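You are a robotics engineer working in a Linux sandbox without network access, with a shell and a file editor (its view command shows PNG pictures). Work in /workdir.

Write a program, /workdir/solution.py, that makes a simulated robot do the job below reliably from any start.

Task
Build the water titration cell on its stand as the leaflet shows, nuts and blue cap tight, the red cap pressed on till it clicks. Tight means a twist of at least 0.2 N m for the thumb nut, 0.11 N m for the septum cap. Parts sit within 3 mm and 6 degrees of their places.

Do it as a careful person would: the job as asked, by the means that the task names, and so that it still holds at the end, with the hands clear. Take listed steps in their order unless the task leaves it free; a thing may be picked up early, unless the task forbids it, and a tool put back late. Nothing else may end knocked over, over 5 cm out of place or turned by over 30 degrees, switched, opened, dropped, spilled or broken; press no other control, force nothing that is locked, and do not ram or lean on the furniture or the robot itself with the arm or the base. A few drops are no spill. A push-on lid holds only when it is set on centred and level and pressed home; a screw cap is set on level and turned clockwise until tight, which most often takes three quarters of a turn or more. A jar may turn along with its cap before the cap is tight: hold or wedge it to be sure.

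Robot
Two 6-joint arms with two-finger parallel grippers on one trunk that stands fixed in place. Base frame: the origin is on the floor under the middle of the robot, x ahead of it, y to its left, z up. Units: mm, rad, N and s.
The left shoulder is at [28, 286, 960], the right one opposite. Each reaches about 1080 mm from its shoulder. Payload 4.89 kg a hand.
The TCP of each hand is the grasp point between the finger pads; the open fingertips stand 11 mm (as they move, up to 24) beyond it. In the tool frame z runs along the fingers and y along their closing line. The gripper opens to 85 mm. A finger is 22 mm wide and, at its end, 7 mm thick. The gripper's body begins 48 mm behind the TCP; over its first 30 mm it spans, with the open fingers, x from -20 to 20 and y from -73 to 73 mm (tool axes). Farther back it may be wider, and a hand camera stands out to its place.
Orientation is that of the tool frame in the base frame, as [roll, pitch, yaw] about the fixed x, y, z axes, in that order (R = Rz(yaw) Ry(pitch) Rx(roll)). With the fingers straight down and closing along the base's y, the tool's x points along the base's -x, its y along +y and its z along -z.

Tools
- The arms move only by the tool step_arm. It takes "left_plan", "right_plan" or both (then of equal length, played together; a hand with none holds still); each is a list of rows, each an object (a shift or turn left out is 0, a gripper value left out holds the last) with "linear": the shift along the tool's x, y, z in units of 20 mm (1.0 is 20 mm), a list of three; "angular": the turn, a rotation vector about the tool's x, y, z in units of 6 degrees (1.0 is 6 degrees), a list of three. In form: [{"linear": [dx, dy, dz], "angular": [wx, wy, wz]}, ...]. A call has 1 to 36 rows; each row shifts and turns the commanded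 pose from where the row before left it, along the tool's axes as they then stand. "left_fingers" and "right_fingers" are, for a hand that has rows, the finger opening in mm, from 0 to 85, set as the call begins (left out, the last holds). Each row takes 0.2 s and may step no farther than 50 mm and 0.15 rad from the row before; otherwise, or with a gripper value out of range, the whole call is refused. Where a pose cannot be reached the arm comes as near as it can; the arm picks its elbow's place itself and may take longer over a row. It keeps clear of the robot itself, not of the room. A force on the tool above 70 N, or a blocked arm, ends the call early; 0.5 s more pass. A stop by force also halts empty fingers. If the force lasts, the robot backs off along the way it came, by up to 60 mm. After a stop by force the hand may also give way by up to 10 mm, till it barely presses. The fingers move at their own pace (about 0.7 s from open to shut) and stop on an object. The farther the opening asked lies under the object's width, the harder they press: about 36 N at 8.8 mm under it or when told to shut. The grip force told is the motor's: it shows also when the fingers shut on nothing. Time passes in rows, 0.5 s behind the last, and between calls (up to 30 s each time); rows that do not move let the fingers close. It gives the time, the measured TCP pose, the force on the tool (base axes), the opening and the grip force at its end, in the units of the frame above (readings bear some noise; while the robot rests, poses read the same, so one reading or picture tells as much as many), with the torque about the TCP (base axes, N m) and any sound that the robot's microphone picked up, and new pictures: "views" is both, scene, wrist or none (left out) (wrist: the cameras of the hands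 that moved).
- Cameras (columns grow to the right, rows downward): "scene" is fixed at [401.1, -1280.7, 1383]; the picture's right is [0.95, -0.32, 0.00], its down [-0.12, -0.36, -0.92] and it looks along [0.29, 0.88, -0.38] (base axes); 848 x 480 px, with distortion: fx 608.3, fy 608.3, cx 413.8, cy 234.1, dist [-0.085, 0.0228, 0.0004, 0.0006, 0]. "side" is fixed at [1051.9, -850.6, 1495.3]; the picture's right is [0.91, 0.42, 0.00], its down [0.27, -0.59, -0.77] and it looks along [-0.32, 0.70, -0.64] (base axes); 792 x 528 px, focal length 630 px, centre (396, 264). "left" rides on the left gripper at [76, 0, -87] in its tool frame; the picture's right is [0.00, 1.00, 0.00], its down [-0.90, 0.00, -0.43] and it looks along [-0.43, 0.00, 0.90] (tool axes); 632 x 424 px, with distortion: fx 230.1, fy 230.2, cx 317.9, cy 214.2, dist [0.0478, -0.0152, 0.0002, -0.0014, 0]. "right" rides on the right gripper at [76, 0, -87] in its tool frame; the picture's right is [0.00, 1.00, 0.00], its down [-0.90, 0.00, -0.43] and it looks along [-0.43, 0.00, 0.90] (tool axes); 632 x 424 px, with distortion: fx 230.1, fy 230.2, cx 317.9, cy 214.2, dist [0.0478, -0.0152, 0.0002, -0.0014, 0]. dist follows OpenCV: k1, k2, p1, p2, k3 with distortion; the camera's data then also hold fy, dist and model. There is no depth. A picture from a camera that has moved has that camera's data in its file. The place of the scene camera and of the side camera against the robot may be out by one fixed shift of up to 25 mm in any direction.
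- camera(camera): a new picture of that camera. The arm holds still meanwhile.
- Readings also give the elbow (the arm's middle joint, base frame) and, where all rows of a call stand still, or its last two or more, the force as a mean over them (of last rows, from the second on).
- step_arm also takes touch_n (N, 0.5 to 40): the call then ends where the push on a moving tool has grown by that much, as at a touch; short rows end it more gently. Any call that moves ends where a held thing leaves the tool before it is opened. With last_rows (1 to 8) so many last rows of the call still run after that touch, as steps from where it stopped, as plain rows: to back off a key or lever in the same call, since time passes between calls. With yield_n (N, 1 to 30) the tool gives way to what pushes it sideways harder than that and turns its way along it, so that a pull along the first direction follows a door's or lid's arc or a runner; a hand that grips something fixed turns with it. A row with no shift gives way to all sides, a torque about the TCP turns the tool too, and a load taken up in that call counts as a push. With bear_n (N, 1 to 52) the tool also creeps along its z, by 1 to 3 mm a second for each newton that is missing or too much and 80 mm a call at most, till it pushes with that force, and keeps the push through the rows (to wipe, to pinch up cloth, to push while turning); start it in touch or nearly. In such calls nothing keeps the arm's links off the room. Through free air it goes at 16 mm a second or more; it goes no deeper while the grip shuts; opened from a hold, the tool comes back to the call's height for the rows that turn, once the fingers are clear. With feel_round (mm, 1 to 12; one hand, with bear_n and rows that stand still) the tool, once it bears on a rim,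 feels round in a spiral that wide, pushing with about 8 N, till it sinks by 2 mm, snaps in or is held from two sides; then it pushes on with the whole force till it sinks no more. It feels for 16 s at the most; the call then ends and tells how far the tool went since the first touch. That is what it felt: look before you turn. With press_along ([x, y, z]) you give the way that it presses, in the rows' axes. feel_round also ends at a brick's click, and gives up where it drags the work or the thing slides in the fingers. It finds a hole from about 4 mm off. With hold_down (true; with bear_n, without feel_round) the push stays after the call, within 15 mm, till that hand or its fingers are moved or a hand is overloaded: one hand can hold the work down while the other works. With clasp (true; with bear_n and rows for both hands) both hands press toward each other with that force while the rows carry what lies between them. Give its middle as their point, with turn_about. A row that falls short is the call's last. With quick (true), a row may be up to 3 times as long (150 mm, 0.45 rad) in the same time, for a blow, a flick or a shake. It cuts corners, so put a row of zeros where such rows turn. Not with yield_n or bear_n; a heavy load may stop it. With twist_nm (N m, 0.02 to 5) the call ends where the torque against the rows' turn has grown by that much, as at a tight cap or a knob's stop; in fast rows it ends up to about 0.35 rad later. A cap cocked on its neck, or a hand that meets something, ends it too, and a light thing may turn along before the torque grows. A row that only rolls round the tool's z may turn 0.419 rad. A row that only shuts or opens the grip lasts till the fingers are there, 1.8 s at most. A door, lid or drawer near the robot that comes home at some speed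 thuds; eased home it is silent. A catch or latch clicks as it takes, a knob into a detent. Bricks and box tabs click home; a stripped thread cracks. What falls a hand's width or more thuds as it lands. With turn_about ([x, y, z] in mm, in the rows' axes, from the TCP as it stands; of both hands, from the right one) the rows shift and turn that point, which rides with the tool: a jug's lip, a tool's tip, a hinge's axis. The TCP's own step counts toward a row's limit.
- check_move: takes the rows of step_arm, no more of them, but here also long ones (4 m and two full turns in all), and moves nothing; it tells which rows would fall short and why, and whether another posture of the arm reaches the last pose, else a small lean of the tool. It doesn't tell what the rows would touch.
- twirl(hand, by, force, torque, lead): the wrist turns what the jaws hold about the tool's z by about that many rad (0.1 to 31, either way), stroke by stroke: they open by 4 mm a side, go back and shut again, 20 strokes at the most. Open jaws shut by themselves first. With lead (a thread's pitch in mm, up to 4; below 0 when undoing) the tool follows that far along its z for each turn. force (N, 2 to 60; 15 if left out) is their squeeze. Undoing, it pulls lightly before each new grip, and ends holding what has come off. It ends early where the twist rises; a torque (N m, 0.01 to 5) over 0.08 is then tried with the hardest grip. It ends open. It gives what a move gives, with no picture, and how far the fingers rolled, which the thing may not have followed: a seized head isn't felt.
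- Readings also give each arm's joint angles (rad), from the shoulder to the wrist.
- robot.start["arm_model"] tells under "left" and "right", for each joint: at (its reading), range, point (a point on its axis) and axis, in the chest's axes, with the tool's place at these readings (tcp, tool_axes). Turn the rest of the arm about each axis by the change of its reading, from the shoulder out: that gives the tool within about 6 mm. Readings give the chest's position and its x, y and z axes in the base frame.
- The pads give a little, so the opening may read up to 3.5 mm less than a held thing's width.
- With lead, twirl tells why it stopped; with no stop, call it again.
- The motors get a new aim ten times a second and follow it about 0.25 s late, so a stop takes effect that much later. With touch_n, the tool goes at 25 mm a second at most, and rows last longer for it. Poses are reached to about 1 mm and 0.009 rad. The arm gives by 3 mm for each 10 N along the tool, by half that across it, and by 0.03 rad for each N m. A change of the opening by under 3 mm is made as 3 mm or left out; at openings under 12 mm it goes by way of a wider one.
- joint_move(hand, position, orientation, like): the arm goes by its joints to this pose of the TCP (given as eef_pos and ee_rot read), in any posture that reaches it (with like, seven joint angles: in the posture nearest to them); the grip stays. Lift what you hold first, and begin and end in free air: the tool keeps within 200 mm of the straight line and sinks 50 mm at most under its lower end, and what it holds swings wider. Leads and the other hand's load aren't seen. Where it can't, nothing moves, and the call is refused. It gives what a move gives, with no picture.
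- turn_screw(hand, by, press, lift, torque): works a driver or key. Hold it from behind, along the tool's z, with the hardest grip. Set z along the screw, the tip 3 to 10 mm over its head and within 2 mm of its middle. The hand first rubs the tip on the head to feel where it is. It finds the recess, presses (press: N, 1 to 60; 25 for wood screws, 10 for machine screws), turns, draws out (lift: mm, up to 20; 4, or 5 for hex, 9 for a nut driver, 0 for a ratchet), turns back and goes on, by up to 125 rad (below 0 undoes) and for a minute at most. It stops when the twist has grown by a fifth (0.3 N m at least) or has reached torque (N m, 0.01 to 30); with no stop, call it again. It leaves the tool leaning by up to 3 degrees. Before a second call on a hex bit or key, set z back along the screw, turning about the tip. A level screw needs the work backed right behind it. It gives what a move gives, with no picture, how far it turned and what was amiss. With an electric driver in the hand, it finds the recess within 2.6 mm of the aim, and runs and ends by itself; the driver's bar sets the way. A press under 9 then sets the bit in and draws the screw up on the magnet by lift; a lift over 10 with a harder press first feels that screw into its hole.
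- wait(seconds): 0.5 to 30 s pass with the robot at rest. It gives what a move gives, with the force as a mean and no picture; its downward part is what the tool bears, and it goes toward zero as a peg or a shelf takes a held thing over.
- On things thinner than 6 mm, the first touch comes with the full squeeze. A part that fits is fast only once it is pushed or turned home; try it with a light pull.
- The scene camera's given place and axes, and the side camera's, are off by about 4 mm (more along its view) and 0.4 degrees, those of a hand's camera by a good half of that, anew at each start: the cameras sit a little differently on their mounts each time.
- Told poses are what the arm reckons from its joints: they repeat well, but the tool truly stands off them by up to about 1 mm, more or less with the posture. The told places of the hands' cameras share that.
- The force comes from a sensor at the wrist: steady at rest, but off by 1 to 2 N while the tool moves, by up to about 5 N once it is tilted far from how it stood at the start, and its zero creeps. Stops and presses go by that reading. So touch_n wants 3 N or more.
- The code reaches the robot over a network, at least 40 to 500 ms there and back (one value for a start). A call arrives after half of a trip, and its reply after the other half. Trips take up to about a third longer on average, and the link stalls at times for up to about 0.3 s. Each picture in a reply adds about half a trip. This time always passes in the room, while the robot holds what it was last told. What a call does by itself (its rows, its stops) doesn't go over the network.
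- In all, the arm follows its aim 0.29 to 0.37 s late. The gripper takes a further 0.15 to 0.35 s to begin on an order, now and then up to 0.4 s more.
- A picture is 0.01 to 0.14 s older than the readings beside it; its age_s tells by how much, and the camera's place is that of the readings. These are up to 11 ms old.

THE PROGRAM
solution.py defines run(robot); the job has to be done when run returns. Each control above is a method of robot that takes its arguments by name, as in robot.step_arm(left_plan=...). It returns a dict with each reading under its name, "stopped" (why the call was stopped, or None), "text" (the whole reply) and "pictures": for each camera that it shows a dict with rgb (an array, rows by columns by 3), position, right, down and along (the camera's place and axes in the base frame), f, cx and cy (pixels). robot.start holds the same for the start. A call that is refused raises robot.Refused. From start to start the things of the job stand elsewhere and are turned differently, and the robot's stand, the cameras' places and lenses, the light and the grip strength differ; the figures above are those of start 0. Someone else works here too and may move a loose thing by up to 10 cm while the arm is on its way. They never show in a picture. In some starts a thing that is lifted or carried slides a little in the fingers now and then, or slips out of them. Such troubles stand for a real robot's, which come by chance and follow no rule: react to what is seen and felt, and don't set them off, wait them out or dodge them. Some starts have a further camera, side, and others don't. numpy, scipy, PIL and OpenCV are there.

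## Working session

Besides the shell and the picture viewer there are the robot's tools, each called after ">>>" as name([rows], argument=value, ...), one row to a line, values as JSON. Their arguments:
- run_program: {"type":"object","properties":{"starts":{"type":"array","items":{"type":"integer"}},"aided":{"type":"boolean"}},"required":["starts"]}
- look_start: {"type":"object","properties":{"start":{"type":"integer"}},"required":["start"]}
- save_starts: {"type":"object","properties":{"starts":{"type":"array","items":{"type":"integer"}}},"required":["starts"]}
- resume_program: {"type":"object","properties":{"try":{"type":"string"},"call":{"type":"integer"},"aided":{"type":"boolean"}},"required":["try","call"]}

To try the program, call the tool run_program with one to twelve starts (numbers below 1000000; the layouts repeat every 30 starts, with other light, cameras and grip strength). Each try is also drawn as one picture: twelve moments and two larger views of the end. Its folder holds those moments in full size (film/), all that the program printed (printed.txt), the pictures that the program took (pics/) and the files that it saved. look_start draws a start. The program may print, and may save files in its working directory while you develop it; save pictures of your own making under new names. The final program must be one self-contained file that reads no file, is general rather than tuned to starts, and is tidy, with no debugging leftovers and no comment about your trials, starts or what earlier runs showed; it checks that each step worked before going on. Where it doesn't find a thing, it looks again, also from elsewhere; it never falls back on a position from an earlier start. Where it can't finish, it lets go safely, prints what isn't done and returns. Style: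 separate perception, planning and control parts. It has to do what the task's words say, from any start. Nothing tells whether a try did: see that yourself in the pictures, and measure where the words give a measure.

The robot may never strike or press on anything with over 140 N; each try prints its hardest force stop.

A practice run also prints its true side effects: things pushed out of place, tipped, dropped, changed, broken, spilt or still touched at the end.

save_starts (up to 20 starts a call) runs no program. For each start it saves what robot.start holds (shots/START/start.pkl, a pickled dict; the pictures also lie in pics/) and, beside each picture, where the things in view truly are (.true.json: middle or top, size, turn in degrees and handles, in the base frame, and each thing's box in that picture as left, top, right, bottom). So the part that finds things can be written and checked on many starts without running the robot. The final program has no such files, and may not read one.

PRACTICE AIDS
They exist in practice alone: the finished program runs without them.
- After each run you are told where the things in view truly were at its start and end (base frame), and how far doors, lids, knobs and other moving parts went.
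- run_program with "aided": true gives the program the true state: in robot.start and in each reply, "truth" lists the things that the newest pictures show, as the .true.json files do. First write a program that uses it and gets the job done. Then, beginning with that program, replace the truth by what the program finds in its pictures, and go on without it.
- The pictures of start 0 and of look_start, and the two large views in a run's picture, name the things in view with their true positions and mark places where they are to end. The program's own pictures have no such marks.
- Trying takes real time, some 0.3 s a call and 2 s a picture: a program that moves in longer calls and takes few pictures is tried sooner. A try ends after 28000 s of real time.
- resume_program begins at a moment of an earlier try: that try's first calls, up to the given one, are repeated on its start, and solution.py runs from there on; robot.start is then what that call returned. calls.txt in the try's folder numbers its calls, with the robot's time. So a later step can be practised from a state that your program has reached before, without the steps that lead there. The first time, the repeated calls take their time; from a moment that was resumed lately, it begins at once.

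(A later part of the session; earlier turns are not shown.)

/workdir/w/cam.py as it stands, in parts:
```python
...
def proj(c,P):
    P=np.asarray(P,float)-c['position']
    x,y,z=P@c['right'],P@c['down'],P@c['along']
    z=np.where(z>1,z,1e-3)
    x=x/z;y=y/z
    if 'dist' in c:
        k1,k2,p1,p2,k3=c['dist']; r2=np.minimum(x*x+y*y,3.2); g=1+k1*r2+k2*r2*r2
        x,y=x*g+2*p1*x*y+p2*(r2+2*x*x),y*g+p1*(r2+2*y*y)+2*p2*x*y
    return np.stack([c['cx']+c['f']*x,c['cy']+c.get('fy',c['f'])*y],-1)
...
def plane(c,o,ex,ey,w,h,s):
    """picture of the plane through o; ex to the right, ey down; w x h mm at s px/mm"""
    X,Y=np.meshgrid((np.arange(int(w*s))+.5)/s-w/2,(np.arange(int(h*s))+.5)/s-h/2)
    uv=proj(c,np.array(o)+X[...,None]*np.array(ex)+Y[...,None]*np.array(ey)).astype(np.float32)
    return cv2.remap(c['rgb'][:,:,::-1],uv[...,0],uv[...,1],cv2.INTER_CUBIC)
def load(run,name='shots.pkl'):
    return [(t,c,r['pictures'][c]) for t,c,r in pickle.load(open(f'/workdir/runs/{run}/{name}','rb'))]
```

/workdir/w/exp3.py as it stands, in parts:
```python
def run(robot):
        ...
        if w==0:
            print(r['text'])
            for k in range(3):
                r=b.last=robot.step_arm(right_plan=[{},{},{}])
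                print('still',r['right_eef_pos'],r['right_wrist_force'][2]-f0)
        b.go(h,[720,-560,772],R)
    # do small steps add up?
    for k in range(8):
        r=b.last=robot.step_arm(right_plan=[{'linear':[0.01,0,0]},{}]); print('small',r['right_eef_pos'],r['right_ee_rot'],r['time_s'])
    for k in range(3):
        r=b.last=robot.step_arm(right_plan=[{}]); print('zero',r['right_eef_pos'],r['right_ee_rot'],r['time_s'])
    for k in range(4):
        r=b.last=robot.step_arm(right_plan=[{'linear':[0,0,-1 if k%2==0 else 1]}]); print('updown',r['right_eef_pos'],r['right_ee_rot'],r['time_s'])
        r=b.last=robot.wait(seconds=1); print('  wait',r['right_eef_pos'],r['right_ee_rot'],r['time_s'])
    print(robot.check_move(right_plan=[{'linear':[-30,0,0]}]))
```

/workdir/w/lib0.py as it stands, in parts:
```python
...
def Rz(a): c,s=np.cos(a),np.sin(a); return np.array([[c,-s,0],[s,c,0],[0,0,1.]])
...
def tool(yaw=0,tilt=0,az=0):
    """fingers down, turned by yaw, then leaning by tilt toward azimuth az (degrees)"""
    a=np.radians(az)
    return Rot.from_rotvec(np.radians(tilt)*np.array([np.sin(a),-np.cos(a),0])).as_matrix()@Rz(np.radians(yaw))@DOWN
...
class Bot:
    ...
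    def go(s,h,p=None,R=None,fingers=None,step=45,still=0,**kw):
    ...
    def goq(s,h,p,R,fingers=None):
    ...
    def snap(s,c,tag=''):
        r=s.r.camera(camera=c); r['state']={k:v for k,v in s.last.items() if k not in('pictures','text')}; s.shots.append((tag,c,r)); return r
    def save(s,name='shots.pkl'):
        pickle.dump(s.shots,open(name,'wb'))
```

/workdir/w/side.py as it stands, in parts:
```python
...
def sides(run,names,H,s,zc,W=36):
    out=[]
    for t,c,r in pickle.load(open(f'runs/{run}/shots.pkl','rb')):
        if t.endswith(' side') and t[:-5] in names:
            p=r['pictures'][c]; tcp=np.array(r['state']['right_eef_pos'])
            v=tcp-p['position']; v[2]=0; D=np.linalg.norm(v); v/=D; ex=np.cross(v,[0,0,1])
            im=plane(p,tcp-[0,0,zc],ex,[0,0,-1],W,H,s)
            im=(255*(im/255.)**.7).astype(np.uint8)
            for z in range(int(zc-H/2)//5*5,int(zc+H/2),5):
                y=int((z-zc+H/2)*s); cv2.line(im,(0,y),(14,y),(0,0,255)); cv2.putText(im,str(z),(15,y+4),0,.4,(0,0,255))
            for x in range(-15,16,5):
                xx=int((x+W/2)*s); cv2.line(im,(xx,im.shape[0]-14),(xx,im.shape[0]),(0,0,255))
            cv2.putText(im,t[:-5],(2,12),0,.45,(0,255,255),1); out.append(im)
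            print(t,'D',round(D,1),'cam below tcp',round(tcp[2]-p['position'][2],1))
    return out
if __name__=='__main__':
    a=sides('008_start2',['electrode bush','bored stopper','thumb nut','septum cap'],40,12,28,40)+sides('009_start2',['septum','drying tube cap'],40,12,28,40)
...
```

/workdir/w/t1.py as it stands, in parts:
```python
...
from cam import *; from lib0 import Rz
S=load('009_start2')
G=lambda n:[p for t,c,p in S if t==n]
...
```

View /workdir/w/a.png

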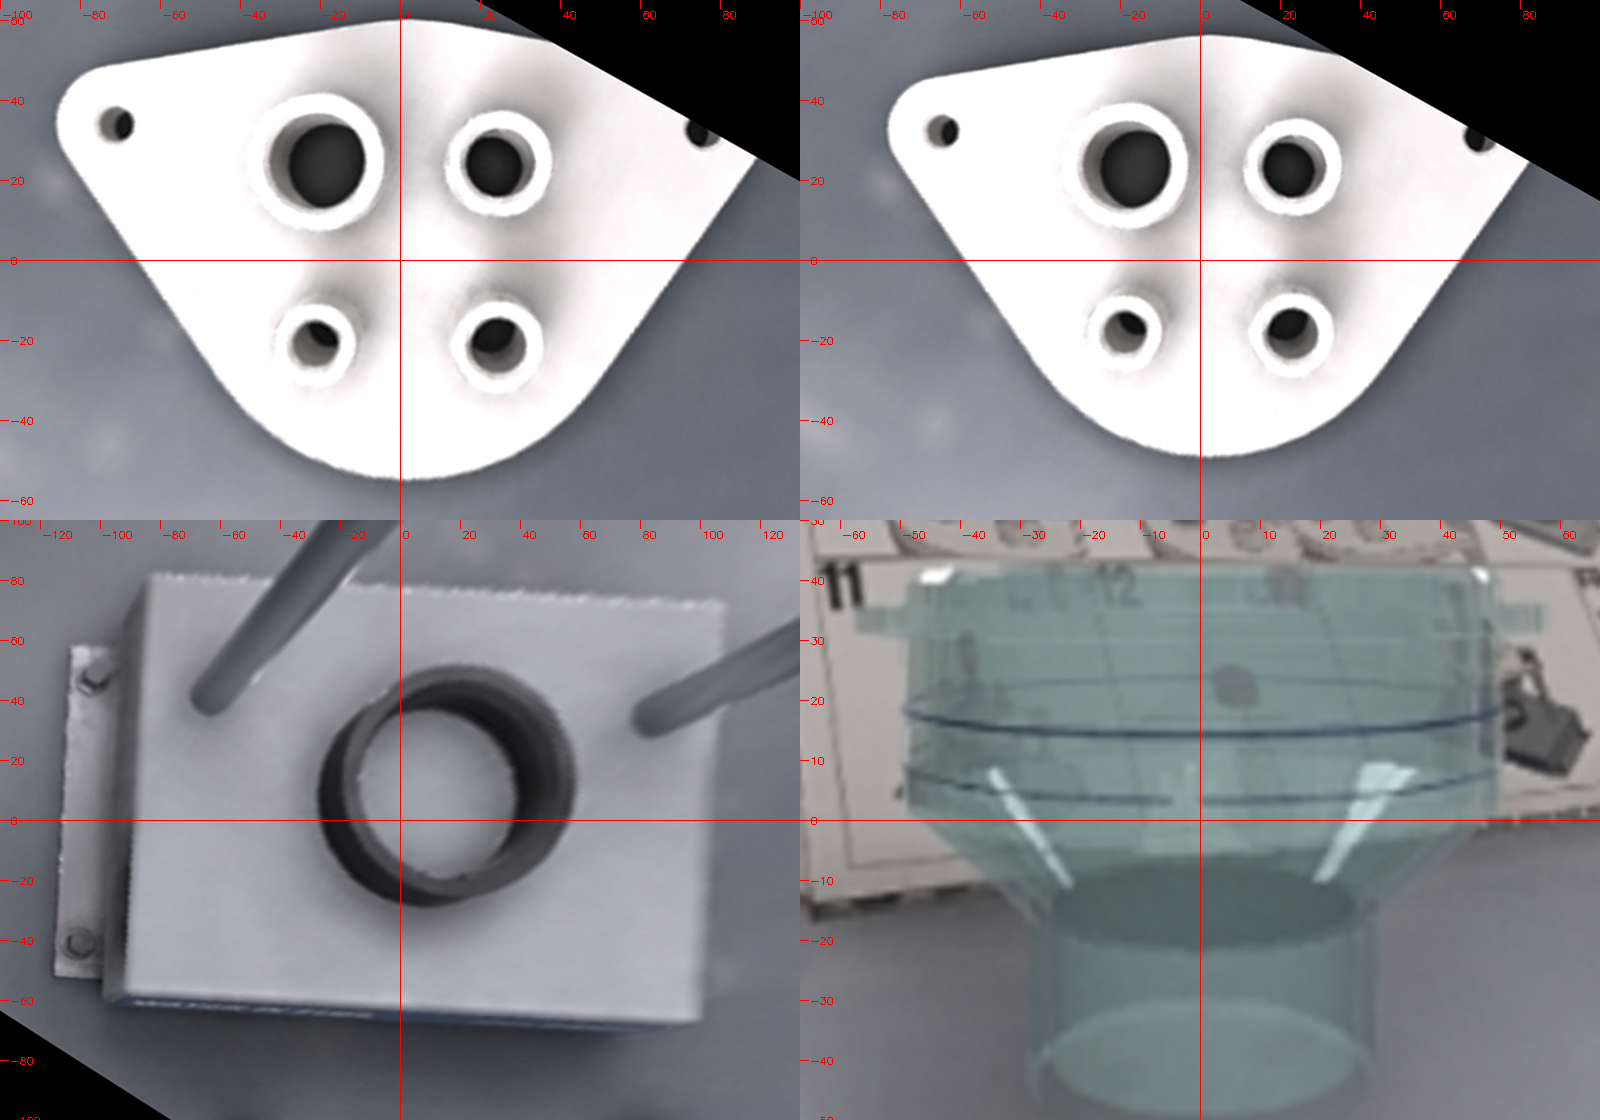

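```bash
mkdir -p /workdir/w/src; cd /workdir; cat > w/src/00_head.py <<'E'
"""Builds the water titration cell on its stand, in the order of the leaflet.

The file has five parts: the shapes of the things, perception, planning, control, and the job itself.
Units are mm, rad, N and s; poses are 4 x 4 matrices in the base frame unless said otherwise.
"""
import itertools

import cv2
import numpy as np
from scipy.ndimage import maximum_filter
from scipy.spatial import ConvexHull
from scipy.spatial.transform import Rotation

HANDS = ('left', 'right')
BENCH = 740.0
UP = np.array([0.0, 0.0, 1.0])
DEG = np.pi / 180


def turn(axis, angle):
    return Rotation.from_rotvec(np.asarray(axis, float) * angle).as_matrix()


def rot_x(a):
    c, s = np.cos(a), np.sin(a)
    return np.array([[1, 0, 0], [0, c, -s], [0, s, c]])


def rot_y(a):
    c, s = np.cos(a), np.sin(a)
    return np.array([[c, 0, s], [0, 1, 0], [-s, 0, c]])


def rot_z(a):
    c, s = np.cos(a), np.sin(a)
    return np.array([[c, -s, 0], [s, c, 0], [0, 0, 1]])


def pose(place=(0, 0, 0), axes=None):
    T = np.eye(4)
    T[:3, 3] = place
    if axes is not None:
        T[:3, :3] = axes
    return T


def inverse(T):
    return pose(-T[:3, :3].T @ T[:3, 3], T[:3, :3].T)


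def apply(T, points):
    return np.asarray(points, float) @ T[:3, :3].T + T[:3, 3]


def shifted(T, by):
    return pose(T[:3, 3] + by, T[:3, :3])


def turned(T, axes, about):
    """T after the rotation `axes` about the point `about`."""
    return pose(about + axes @ (T[:3, 3] - about), axes @ T[:3, :3])


def unit(v):
    return v / np.maximum(np.linalg.norm(v, axis=-1, keepdims=True), 1e-9)


def heading(T):
    return np.arctan2(T[1, 0], T[0, 0])


def angle_between(a, b):
    return float(np.arccos(np.clip(unit(a) @ unit(b), -1, 1)))


def apart(A, B):
    """Level distance between two poses."""
    return float(np.linalg.norm(A[:2, 3] - B[:2, 3]))


def circle(n):
    a = np.arange(n) * 2 * np.pi / n
    return np.stack([np.cos(a), np.sin(a), 0 * a], 1)
E
cat > w/src/10_shape.py <<'E'


# ======================================================================================================
# Shapes
# ======================================================================================================

class Tube:
    """A cylinder along z, with a bore if `inner` is given. Clear tubes hide nothing."""

    def __init__(self, outer, low, high, inner=0.0, at=(0, 0), colour=None, clear=False, edges='tbis'):
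        self.outer, self.low, self.high, self.inner = outer, low, high, inner
        self.at = np.array([at[0], at[1], 0.0])
        self.colour, self.clear, self.kinds = colour, clear, edges

    def edges(self, eye, spacing):
        """Points on the rims (t: top, b: bottom, i: of the bore) and sides (s), with their tangents."""
        for kind, z in (('t', self.high), ('b', self.low)):
            for radius in (self.outer, self.inner if 'i' in self.kinds else 0):
                if kind in self.kinds and radius:
                    ring = circle(int(np.clip(2 * np.pi * radius / spacing, 12, 72)))
                    yield self.at + ring * radius + UP * z, np.cross(UP, ring)
        to_eye = (eye - self.at)[:2]
        if 's' in self.kinds and np.linalg.norm(to_eye) > 1.05 * self.outer:
            length = self.high - self.low
            n = int(np.clip(length / spacing, 1, 16))
            z = self.low + (np.arange(n) + 0.5) * length / n
            for sign in (-1, 1):
                a = np.arctan2(to_eye[1], to_eye[0]) + sign * np.arccos(self.outer / np.linalg.norm(to_eye))
                yield self.at + self.outer * np.array([np.cos(a), np.sin(a), 0]) + np.outer(z, UP), np.tile(UP, (n, 1))

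    def hides(self, points, eye):
        p, d = points - self.at, eye - points
        with np.errstate(divide='ignore', invalid='ignore'):
            a, b = (self.low + 0.1 - p[:, 2]) / d[:, 2], (self.high - 0.1 - p[:, 2]) / d[:, 2]
            first, last = np.maximum(np.minimum(a, b), 0), np.minimum(np.maximum(a, b), 1)
            nearest = np.clip(-(p[:, :2] * d[:, :2]).sum(1) / ((d[:, :2] ** 2).sum(1) + 1e-9), first, last)
            r_first, r_last, r_nearest = (np.linalg.norm(p[:, :2] + t[:, None] * d[:, :2], axis=1)
                                          for t in (first, last, nearest))
            bore = self.inner + 0.1 if self.inner else -1
            return (first < last) & (r_nearest < self.outer - 0.1) & (np.maximum(r_first, r_last) > bore)

    def surface(self, spacing, margin=0.0):
        """Points on the wall and both ends, `margin` away from the rims."""
        heights = np.linspace(self.low + margin, self.high - margin, int((self.high - self.low) / spacing) + 2)
        radii = np.linspace(self.inner + margin, self.outer - margin, int((self.outer - self.inner) / spacing) + 2)
        rings = [(self.outer, z) for z in heights] + [(r, z) for r in radii for z in (self.low, self.high)]
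        return np.vstack([self.at + circle(int(2 * np.pi * r / spacing) + 4) * r + UP * z for r, z in rings])


class Slab:
    """A convex outline (anticlockwise) drawn out along z."""

    def __init__(self, outline, low, high, colour=None, edges='t'):
        self.corners = np.column_stack([outline, np.zeros(len(outline))])
        self.sides = np.roll(self.corners, -1, 0) - self.corners
        self.normals = unit(np.cross(self.sides, UP))
        self.low, self.high, self.colour, self.clear, self.kinds = low, high, colour, False, edges

    @classmethod
    def box(cls, x0, x1, y0, y1, low, high, **options):
        return cls([(x0, y0), (x1, y0), (x1, y1), (x0, y1)], low, high, **options)

    def rim(self, spacing):
        lengths = np.linalg.norm(self.sides, axis=1)
        ends = np.cumsum(lengths)
        along = np.arange(spacing / 2, ends[-1], spacing)
        side = np.searchsorted(ends, along)
        tangents = unit(self.sides)[side]
        return self.corners[side] + tangents * (along - (ends - lengths)[side])[:, None], tangents

    def edges(self, eye, spacing):
        points, tangents = self.rim(2 * spacing)
        for kind, z in (('t', self.high), ('b', self.low)):
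            if kind in self.kinds:
                yield points + UP * z, tangents

    def hides(self, points, eye):
        normals = np.vstack([self.normals, UP, -UP])
        limits = np.r_[(self.normals * self.corners).sum(1), self.high, -self.low] - 0.1
        room, rate = limits - points @ normals.T, (eye - points) @ normals.T + 1e-9
        first = np.where(rate < 0, room / rate, 0).max(1)
        last = np.where(rate > 0, room / rate, 1).min(1)
        return np.maximum(first, 0) < np.minimum(last, 1)

    def surface(self, spacing, margin=0.0):
        rim = self.rim(spacing)[0]
        wall = [rim + UP * z for z in np.linspace(self.low + margin, self.high - margin,
                                                  int((self.high - self.low) / spacing) + 2)]
        lo, hi = self.corners.min(0), self.corners.max(0)
        grid = np.array(list(itertools.product(np.arange(lo[0], hi[0], spacing), np.arange(lo[1], hi[1], spacing),
                                               [self.high])))
        inside = (grid @ self.normals.T < (self.normals * self.corners).sum(1) - margin).all(1)
        return np.vstack(wall + [grid[inside], self.corners + UP * self.high])


class Shape:
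    """Tubes and slabs in one frame, whose origin is the middle of the underside."""

    def __init__(self, *pieces, spacing=3.0):
        self.pieces = pieces
        self.cloud = np.vstack([piece.surface(spacing) for piece in pieces])
        self.height = self.cloud[:, 2].max()
        self.radius = np.linalg.norm(self.cloud[:, :2], axis=1).max()
        self.middle = UP * self.height / 2

    def hides(self, points, eye):
        hidden = np.zeros(len(points), bool)
        for piece in self.pieces:
            if not piece.clear:
                hidden |= piece.hides(points, eye)
        return hidden

    def edges(self, eye, spacing):
        points, tangents = map(np.vstack, zip(*(e for piece in self.pieces for e in piece.edges(eye, spacing))))
        seen = ~self.hides(points, eye)
        return points[seen], tangents[seen]
E
cat > w/t2.py <<'E'
# measure dimensions by a joint fit of shape parameters, poses and the camera's mount
import sys; sys.path.insert(0,'w')
exec(open('w/src/00_head.py').read()+open('w/src/10_shape.py').read())
from cam import *
from scipy.optimize import least_squares
np.set_printoptions(precision=2,suppress=True,linewidth=160)
def withmount(c,m):
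    R=np.column_stack([c['right'],c['down'],c['along']]); c=dict(c)
    c['position']=c['position']+R@m[:3]; R=R@Rotation.from_rotvec(m[3:]*DEG).as_matrix()
    c['right'],c['down'],c['along']=R.T; return c
def search(c,P,Tn,L):
    uv=proj(c,P); t=unit(proj(c,P+Tn*.1)-uv); n=np.stack([-t[:,1],t[:,0]],1)
    s=np.arange(-L-1,L+1.01,.5); q=(uv[:,None]+n[:,None]*s[:,None]).astype(np.float32)
    im=cv2.GaussianBlur(c['rgb'].astype(np.float32),(0,0),.7)
    v=cv2.remap(im,q[...,0],q[...,1],cv2.INTER_CUBIC); g=np.linalg.norm(v[:,2:]-v[:,:-2],axis=2); s=s[1:-1]
    pk=(g[:,1:-1]>=g[:,2:])&(g[:,1:-1]>g[:,:-2]); k=(pk*g[:,1:-1]*np.exp(-.5*(s[1:-1]/(.7*L))**2)).argmax(1)+1; i=np.arange(len(k))
    a,b,d=g[i,k-1],g[i,k],g[i,k+1]; off=s[k]+.25*np.clip((a-d)/(a-2*b+d-1e-6),-1,1)
    ok=pk.any(1)&(b>5)&(uv[:,0]>8)&(uv[:,0]<624)&(uv[:,1]>8)&(uv[:,1]<250)
    return uv+n*off[:,None],n,ok*np.minimum(b/20,1)
def solve(build,par,sig,cams,sched=(8,6,4,3,2,2,1.5,1.5)):
    """build(par)->list of (shape, T, cam indexes)"""
    names=list(par); x0=np.r_[[par[k] for k in names],np.zeros(6)]; sg=np.r_[[sig.get(k,20) for k in names],2,2,2,.3,.3,.3]; x=x0.copy()
    for L in sched:
        def samples(x,keep=None):
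            out=[];j=0
            for sh,T,idx in build(dict(zip(names,x))):
                for i in idx:
                    c=withmount(cams[i],x[-6:]); eye=apply(inverse(T),c['position'])
                    E=[e for p in sh for e in p.edges(eye,p.sp)]; P=np.vstack([e[0] for e in E]); Tn=np.vstack([e[1] for e in E])
                    if keep is None:
                        vis=np.ones(len(P),bool)
                        for p in sh:
                            if not p.clear: vis&=~p.hides(P,eye)
                    else: vis=keep[j]
                    j+=1; out.append((c,apply(T,P[vis]),Tn[vis]@T[:3,:3].T,vis,i))
            return out
        S=samples(x); keep=[s[3] for s in S]; M=[search(s[0],s[1],s[2],L) for s in S]
        def res(y): return np.concatenate([((proj(s[0],s[1])-m[0])*m[1]).sum(1)*m[2] for s,m in zip(samples(y,keep),M)])
        for it in range(2):
            r=res(x); J=np.column_stack([(res(x+1e-3*e)-r)/1e-3 for e in np.eye(len(x))])
            w=1/(1+(r/(L/4))**2)/4
            H=J.T@(J*w[:,None])+np.diag(1/sg**2); x=x-np.linalg.solve(H,J.T@(w*r)+(x-x0)/sg**2)
    print('median res',np.median(np.abs(r[r!=0])),'mount',x[-6:]); sd=np.sqrt(np.diag(np.linalg.inv(H)))
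    print(' '.join(f'{k}={v:.2f}({s:.2f})' for k,v,s in zip(names,x,sd)))
    ims={}
    for c,P,Tn,vis,i in samples(x):
        im=ims.setdefault(i,cv2.resize(c['rgb'][:300,:,::-1],None,fx=2,fy=2,interpolation=2))
        for u in proj(c,P): 
            if np.abs(u).max()<2000: cv2.circle(im,(int((u[0]*2+.5)*8),int((u[1]*2+.5)*8)),8,(0,0,255),-1,shift=3)
    return ims,dict(zip(names,x))
class FT(Tube):
    sp=1e-3
    def edges(s,eye,sp):
        for kind,z in (('t',s.high),('b',s.low)):
            for r in (s.outer if 'o' in s.kinds else 0,s.inner if 'i' in s.kinds else 0):
                if kind in s.kinds and r: ring=circle(36); yield s.at+ring*r+UP*z,np.cross(UP,ring)
        if 's' in s.kinds:
            e=(eye-s.at)[:2]; z=s.low+(np.arange(10)+.5)*(s.high-s.low)/10
            for sg in(-1,1):
                a=np.arctan2(e[1],e[0])+sg*np.arccos(min(1,s.outer/np.linalg.norm(e))); yield s.at+s.outer*np.array([np.cos(a),np.sin(a),0])+np.outer(z,UP),np.tile(UP,(10,1))
class FS(Slab):
    sp=0
    def edges(s,eye,sp):
        n=20 if len(s.corners)<9 else 2
        P=np.vstack([c+np.outer((np.arange(n)+.5)/n,d) for c,d in zip(s.corners,s.sides)]); Tn=np.repeat(unit(s.sides),n,0)
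        for kind,z in (('t',s.high),('b',s.low)):
            if kind in s.kinds: yield P+UP*z,Tn
if __name__=='__main__':
    S=load('009_start2'); cams=[p for t,c,p in S if t in('cover','ring','cell','stand')]
    def build(p):
        st=[FS.box(-p['w'],p['w'],p['y0'],p['y1'],0,p['h']),FT(p['ro'],p['h'],p['rh'],p['ri'],edges='tboi')]
        for s in(-1,1): st+=[FT(p['pr'],p['h'],p['ph'],at=(s*p['px'],p['py']),edges='tso'),FT(p['sr'],p['ph'],p['sh'],at=(s*p['px'],p['py']),edges='tso')]
        co=[]
        for k in 'abcd': co.append(FT(p[k+'o'],p['ct'],p[k+'h'],p[k+'i'],at=(p[k+'x'],p[k+'y']),edges='toi'))
        for s in(-1,1): co.append(FT(p['hr']+.2,0,p['ct'],p['hr'],at=(s*p['hx'],p['hy']),edges='ti'))
        def arc(c,r,a0,a1,n): a=np.linspace(a0,a1,n)*DEG; return np.column_stack([c[0]+r*np.cos(a),c[1]+r*np.sin(a)])
        o=np.vstack([arc((0,0),p['R'],-145,-35,12),arc((p['hx'],p['hy']),p['r'],-35,80,6),arc((0,0),p['R'],80,100,3),arc((-p['hx'],p['hy']),p['r'],100,215,6)])
        sl=FS(o,0,p['ct']); sl.clear=True; co.append(sl)
        rg=[FT(p['go'],0,8,p['gi'],edges='tboi')]
        return [(st,pose((p['sx'],p['sy'],740),rot_z(p['sa']*DEG)),[7,11,12,13,14]),(co,pose((p['X'],p['Y'],740),rot_z(p['A']*DEG)),[0,1,2,3]),(rg,pose((p['gx'],p['gy'],740)),[4,5,6,7])]
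    par=dict(sx=816,sy=-31,sa=-89,w=95,y0=-68,y1=68,h=24,ro=37,ri=29,rh=36,px=73,py=31,pr=7,ph=104,sr=4,sh=128,ct=10,X=697.5,Y=281.5,A=118.5,hx=73,hy=31,hr=4.5,R=56,r=13,
      ao=15,ai=11,ax=-20,ay=20,ah=24,bo=12,bi=8,bx=21,by=20,bh=24,co=9.5,ci=5.5,cx=-21,cy=-20,ch=24,do=10.5,di=6.5,dx=21,dy=-20,dh=24,go=55,gi=48,gx=898,gy=346)
    ims,p=solve(build,par,{},cams,(10,8,8,6,5,4,3,2,2,1.5,1.5))
    k=[0,3,12,14]; ims=[ims[i][:,200:1100] for i in k]
    cv2.imwrite('w/a.png',np.vstack([np.hstack(ims[:2]),np.hstack(ims[2:])]))
E
time python3 w/t2.py
```

```text
median res 0.2296653869773901 mount [-1.11  0.44  4.38  0.03  0.16 -0.07]
sx=818.68(0.29) sy=-30.82(0.19) sa=-90.04(0.09) w=94.54(0.24) y0=-69.91(0.29) y1=69.70(0.40) h=24.81(0.31) ro=35.90(0.18) ri=30.80(0.21) rh=37.71(0.31) px=72.04(0.16) py=30.29(0.26) pr=7.01(0.12) ph=109.76(0.29) sr=3.29(0.12) sh=134.45(0.29) ct=9.46(0.22) X=698.60(0.18) Y=281.04(0.15) A=118.71(0.12) hx=72.03(0.24) hy=30.29(0.22) hr=4.24(0.10) R=56.41(0.19) r=14.84(0.25) ao=10.79(0.10) ai=10.79(0.10) ax=-20.51(0.18) ay=20.74(0.21) ah=23.06(0.20) bo=7.83(0.10) bi=7.83(0.10) bx=20.62(0.16) by=20.71(0.21) bh=22.93(0.19) co=5.15(0.13) ci=5.15(0.13) cx=-20.54(0.20) cy=-20.30(0.24) ch=23.47(0.25) do=6.24(0.14) di=6.24(0.14) dx=20.46(0.19) dy=-20.50(0.25) dh=22.92(0.23) go=54.31(0.19) gi=47.80(0.18) gx=896.47(0.22) gy=345.53(0.19)
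real	0m8.748s
user	0m10.763s
sys	0m0.281s
```

View /workdir/w/a.png

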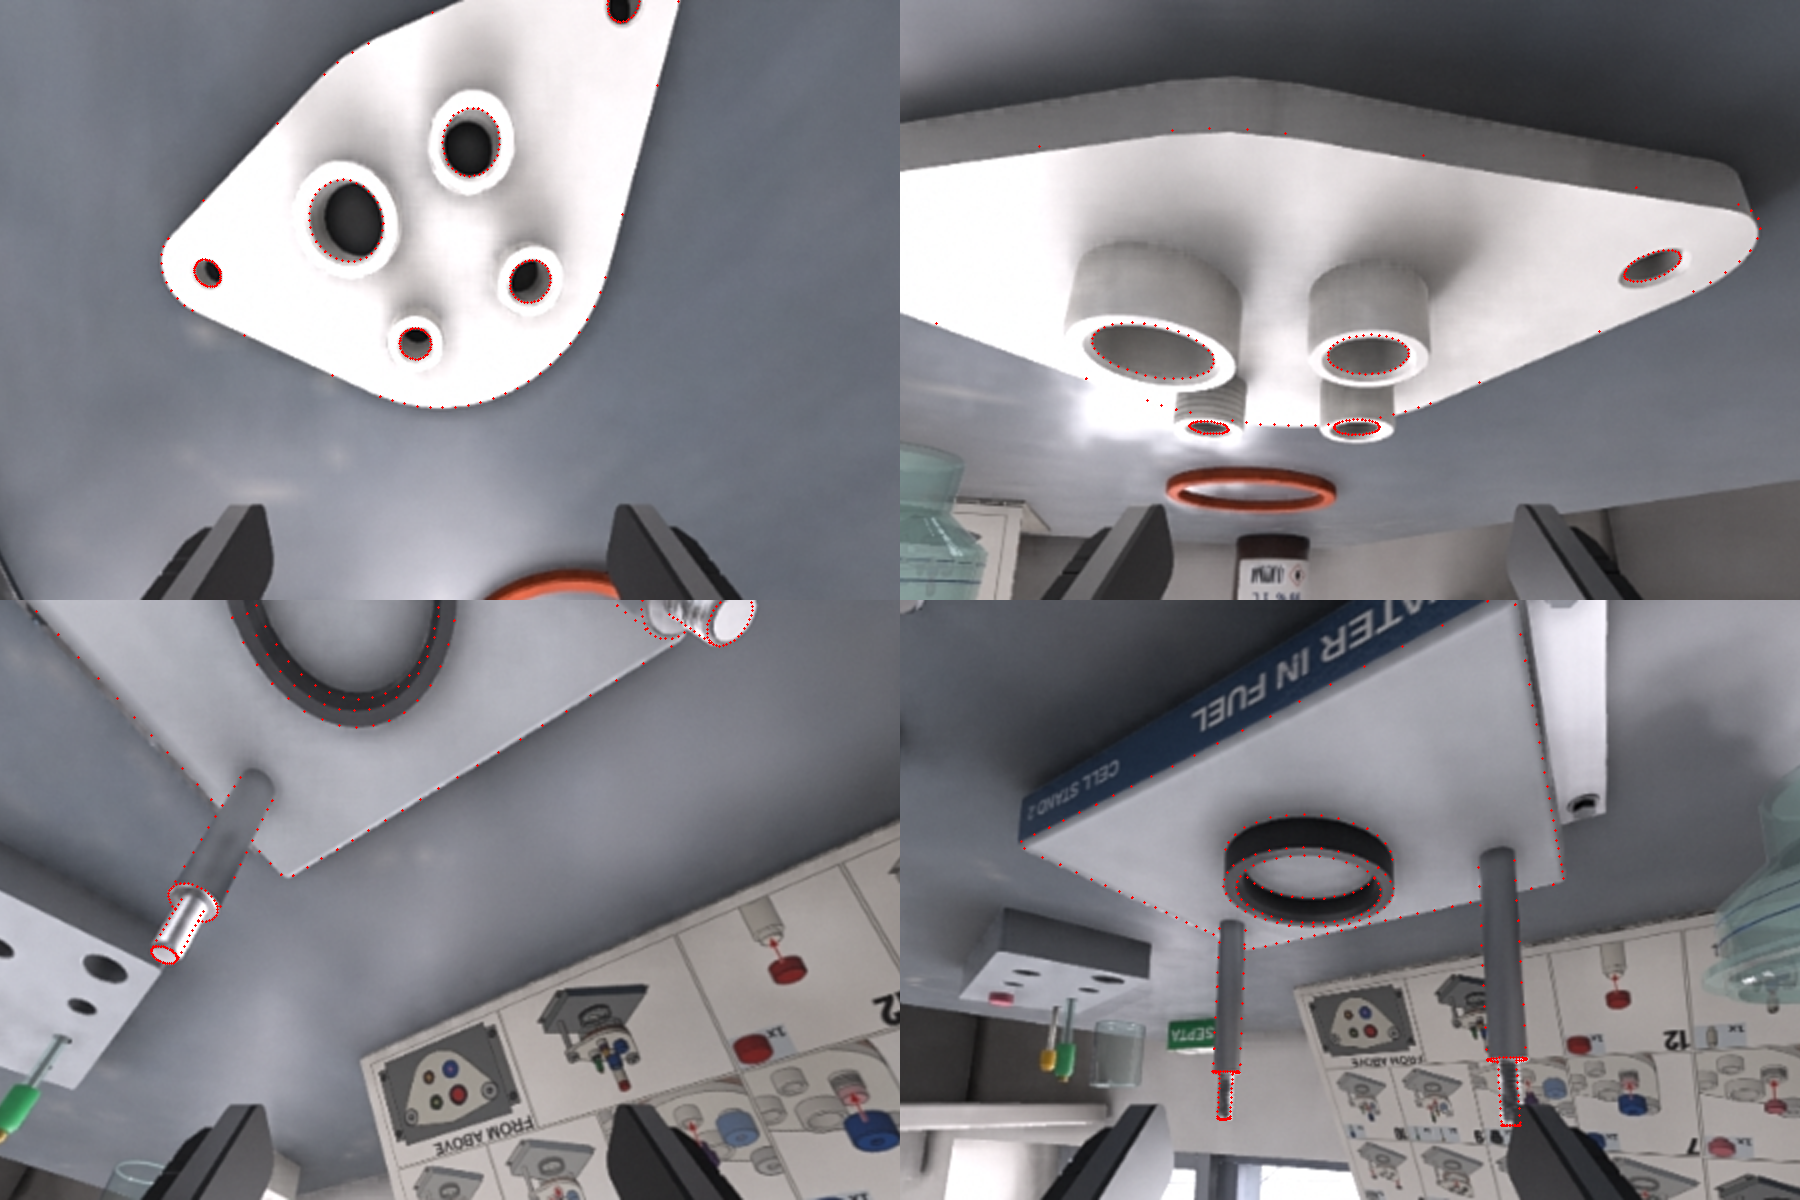

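```bash
cd /workdir; cat > w/exp5.py <<'E'
def run(robot):
    b=Bot(robot)
    h='right'
    S=np.array([680,-80,1040.])
    d=np.array([np.cos(np.radians(-50)),np.sin(np.radians(-50)),0])
    Rl=np.column_stack([[0,0,1],np.cross(d,[0,0,1]),d])@Rz(np.radians(-20))
    pl=S-d*85-Rl@[76,0,-87]
    b.go('right',[650,-400,1100],tool())
    b.goq('left',pl,Rl,fingers=0)
    P=S+d*165-[0,0,100]
    for yaw,w in ((40,85),(130,85),(130,40),(130,10),(-50,40)):
        b.goq(h,P,tool(yaw),fingers=w); b.go(h,still=4); b.snap('left',f'{yaw} {w}'); b.snap('right',f'own {w}')
    b.save()
E
cat w/lib0.py w/exp5.py > solution.py
```

```text
(no output)
```

>>> run_program(starts=[2])

```text
start 2: the program ran to its end; ended at 37 s after 22 calls; force stops 0; side effects: none; picture: runs/010_start2/film.png
truly, at the start (base frame, mm): titration cell middle [907.0, 165.0, 780.0], turned -128.0 degrees; cell stirrer middle [612.0, 85.0, 745.0], turned -175.0 degrees; seal ring middle [898.0, 346.0, 744.0], turned -1.0 degrees; cell cover middle [700.0, 281.0, 752.0], turned 119.0 degrees; septum middle [866.0, -381.0, 771.0], turned -74.0 degrees; electrode bush middle [618.0, -7.0, 752.0], turned 53.0 degrees; bored stopper middle [702.0, 11.0, 751.0], turned 163.0 degrees; indicator electrode middle [905.0, -346.0, 794.0], turned -74.0 degrees; drain tube middle [917.0, -391.0, 788.0], turned -74.0 degrees; generator electrode middle [710.0, -242.0, 783.0], turned 137.0 degrees; drying tube middle [733.0, -337.0, 775.0], turned 98.0 degrees; thumb nut middle [683.0, -56.0, 747.0], turned -10.0 degrees; thumb nut middle [703.0, -135.0, 747.0], turned 140.0 degrees; septum cap middle [625.0, -139.0, 750.0], turned -55.0 degrees; drying tube cap middle [660.0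, -205.0, 746.0], turned 167.0 degrees
truly, at the end (base frame, mm): titration cell middle [907.0, 165.0, 780.0], turned -128.0 degrees; cell stirrer middle [612.0, 85.0, 745.0], turned -175.0 degrees; seal ring middle [898.0, 346.0, 744.0], turned -1.0 degrees; cell cover middle [700.0, 281.0, 752.0], turned 119.0 degrees; septum middle [866.0, -381.0, 771.0], turned -74.0 degrees; electrode bush middle [618.0, -7.0, 752.0], turned 53.0 degrees; bored stopper middle [702.0, 11.0, 751.0], turned 163.0 degrees; indicator electrode middle [905.0, -346.0, 794.0], turned -74.0 degrees; drain tube middle [917.0, -391.0, 788.0], turned -74.0 degrees; generator electrode middle [710.0, -242.0, 783.0], turned 137.0 degrees; drying tube middle [733.0, -337.0, 775.0], turned 98.0 degrees; thumb nut middle [683.0, -56.0, 747.0], turned -10.0 degrees; thumb nut middle [703.0, -135.0, 747.0], turned 140.0 degrees; septum cap middle [625.0, -139.0, 750.0], turned -55.0 degrees; drying tube cap middle [660.0, -205.0, 746.0], turned 167.0 degrees; electrode holder middle [876.0, -330.0, 755.0], turned -74.0 degrees
```

```bash
cd /workdir; cat > w/t3.py <<'E'
import sys; sys.path.insert(0,'w')
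exec(open('w/t2.py').read().split("if __name__")[0])
out=[]
for t,c,r in pickle.load(open('runs/010_start2/shots.pkl','rb')):
    if c!='left' or t.startswith('-'): continue
    p=withmount(r['pictures'][c],np.array([-1.11,0.44,4.38,0.03,0.16,-0.07])); st=r['state']
    R=Rotation.from_euler('xyz',st['right_ee_rot']).as_matrix(); tcp=np.array(st['right_eef_pos'])
    print(t,(p['position']-tcp)@R)
    ex=R[:,0] if t.startswith('40') else R[:,1]
    s=2.2;W=240 if t.startswith('40') else 180;H=300;zc=-110
    im=plane(p,tcp+R[:,2]*zc,ex,R[:,2],W,H,s); im=(255*(im/255.)**.6).astype(np.uint8)
    for z in range(-260,41,20):
        y=int((z-zc+H/2)*s); cv2.line(im,(0,y),(10,y),(0,0,255)); cv2.putText(im,str(z),(11,y+4),0,.35,(0,0,255))
        for x in range(-120,121,20): cv2.circle(im,(int((x+W/2)*s),y),1,(0,255,255) if x else (0,0,255),-1)
    out.append(im)
cv2.imwrite('w/a.png',np.hstack(out))
E
python3 w/t3.py
```

```text
40 85 [  1.24 246.92 -96.19]
130 85 [-246.44    0.91  -97.77]
130 40 [-246.44    0.91  -97.77]
130 10 [-246.44    0.91  -97.77]
```

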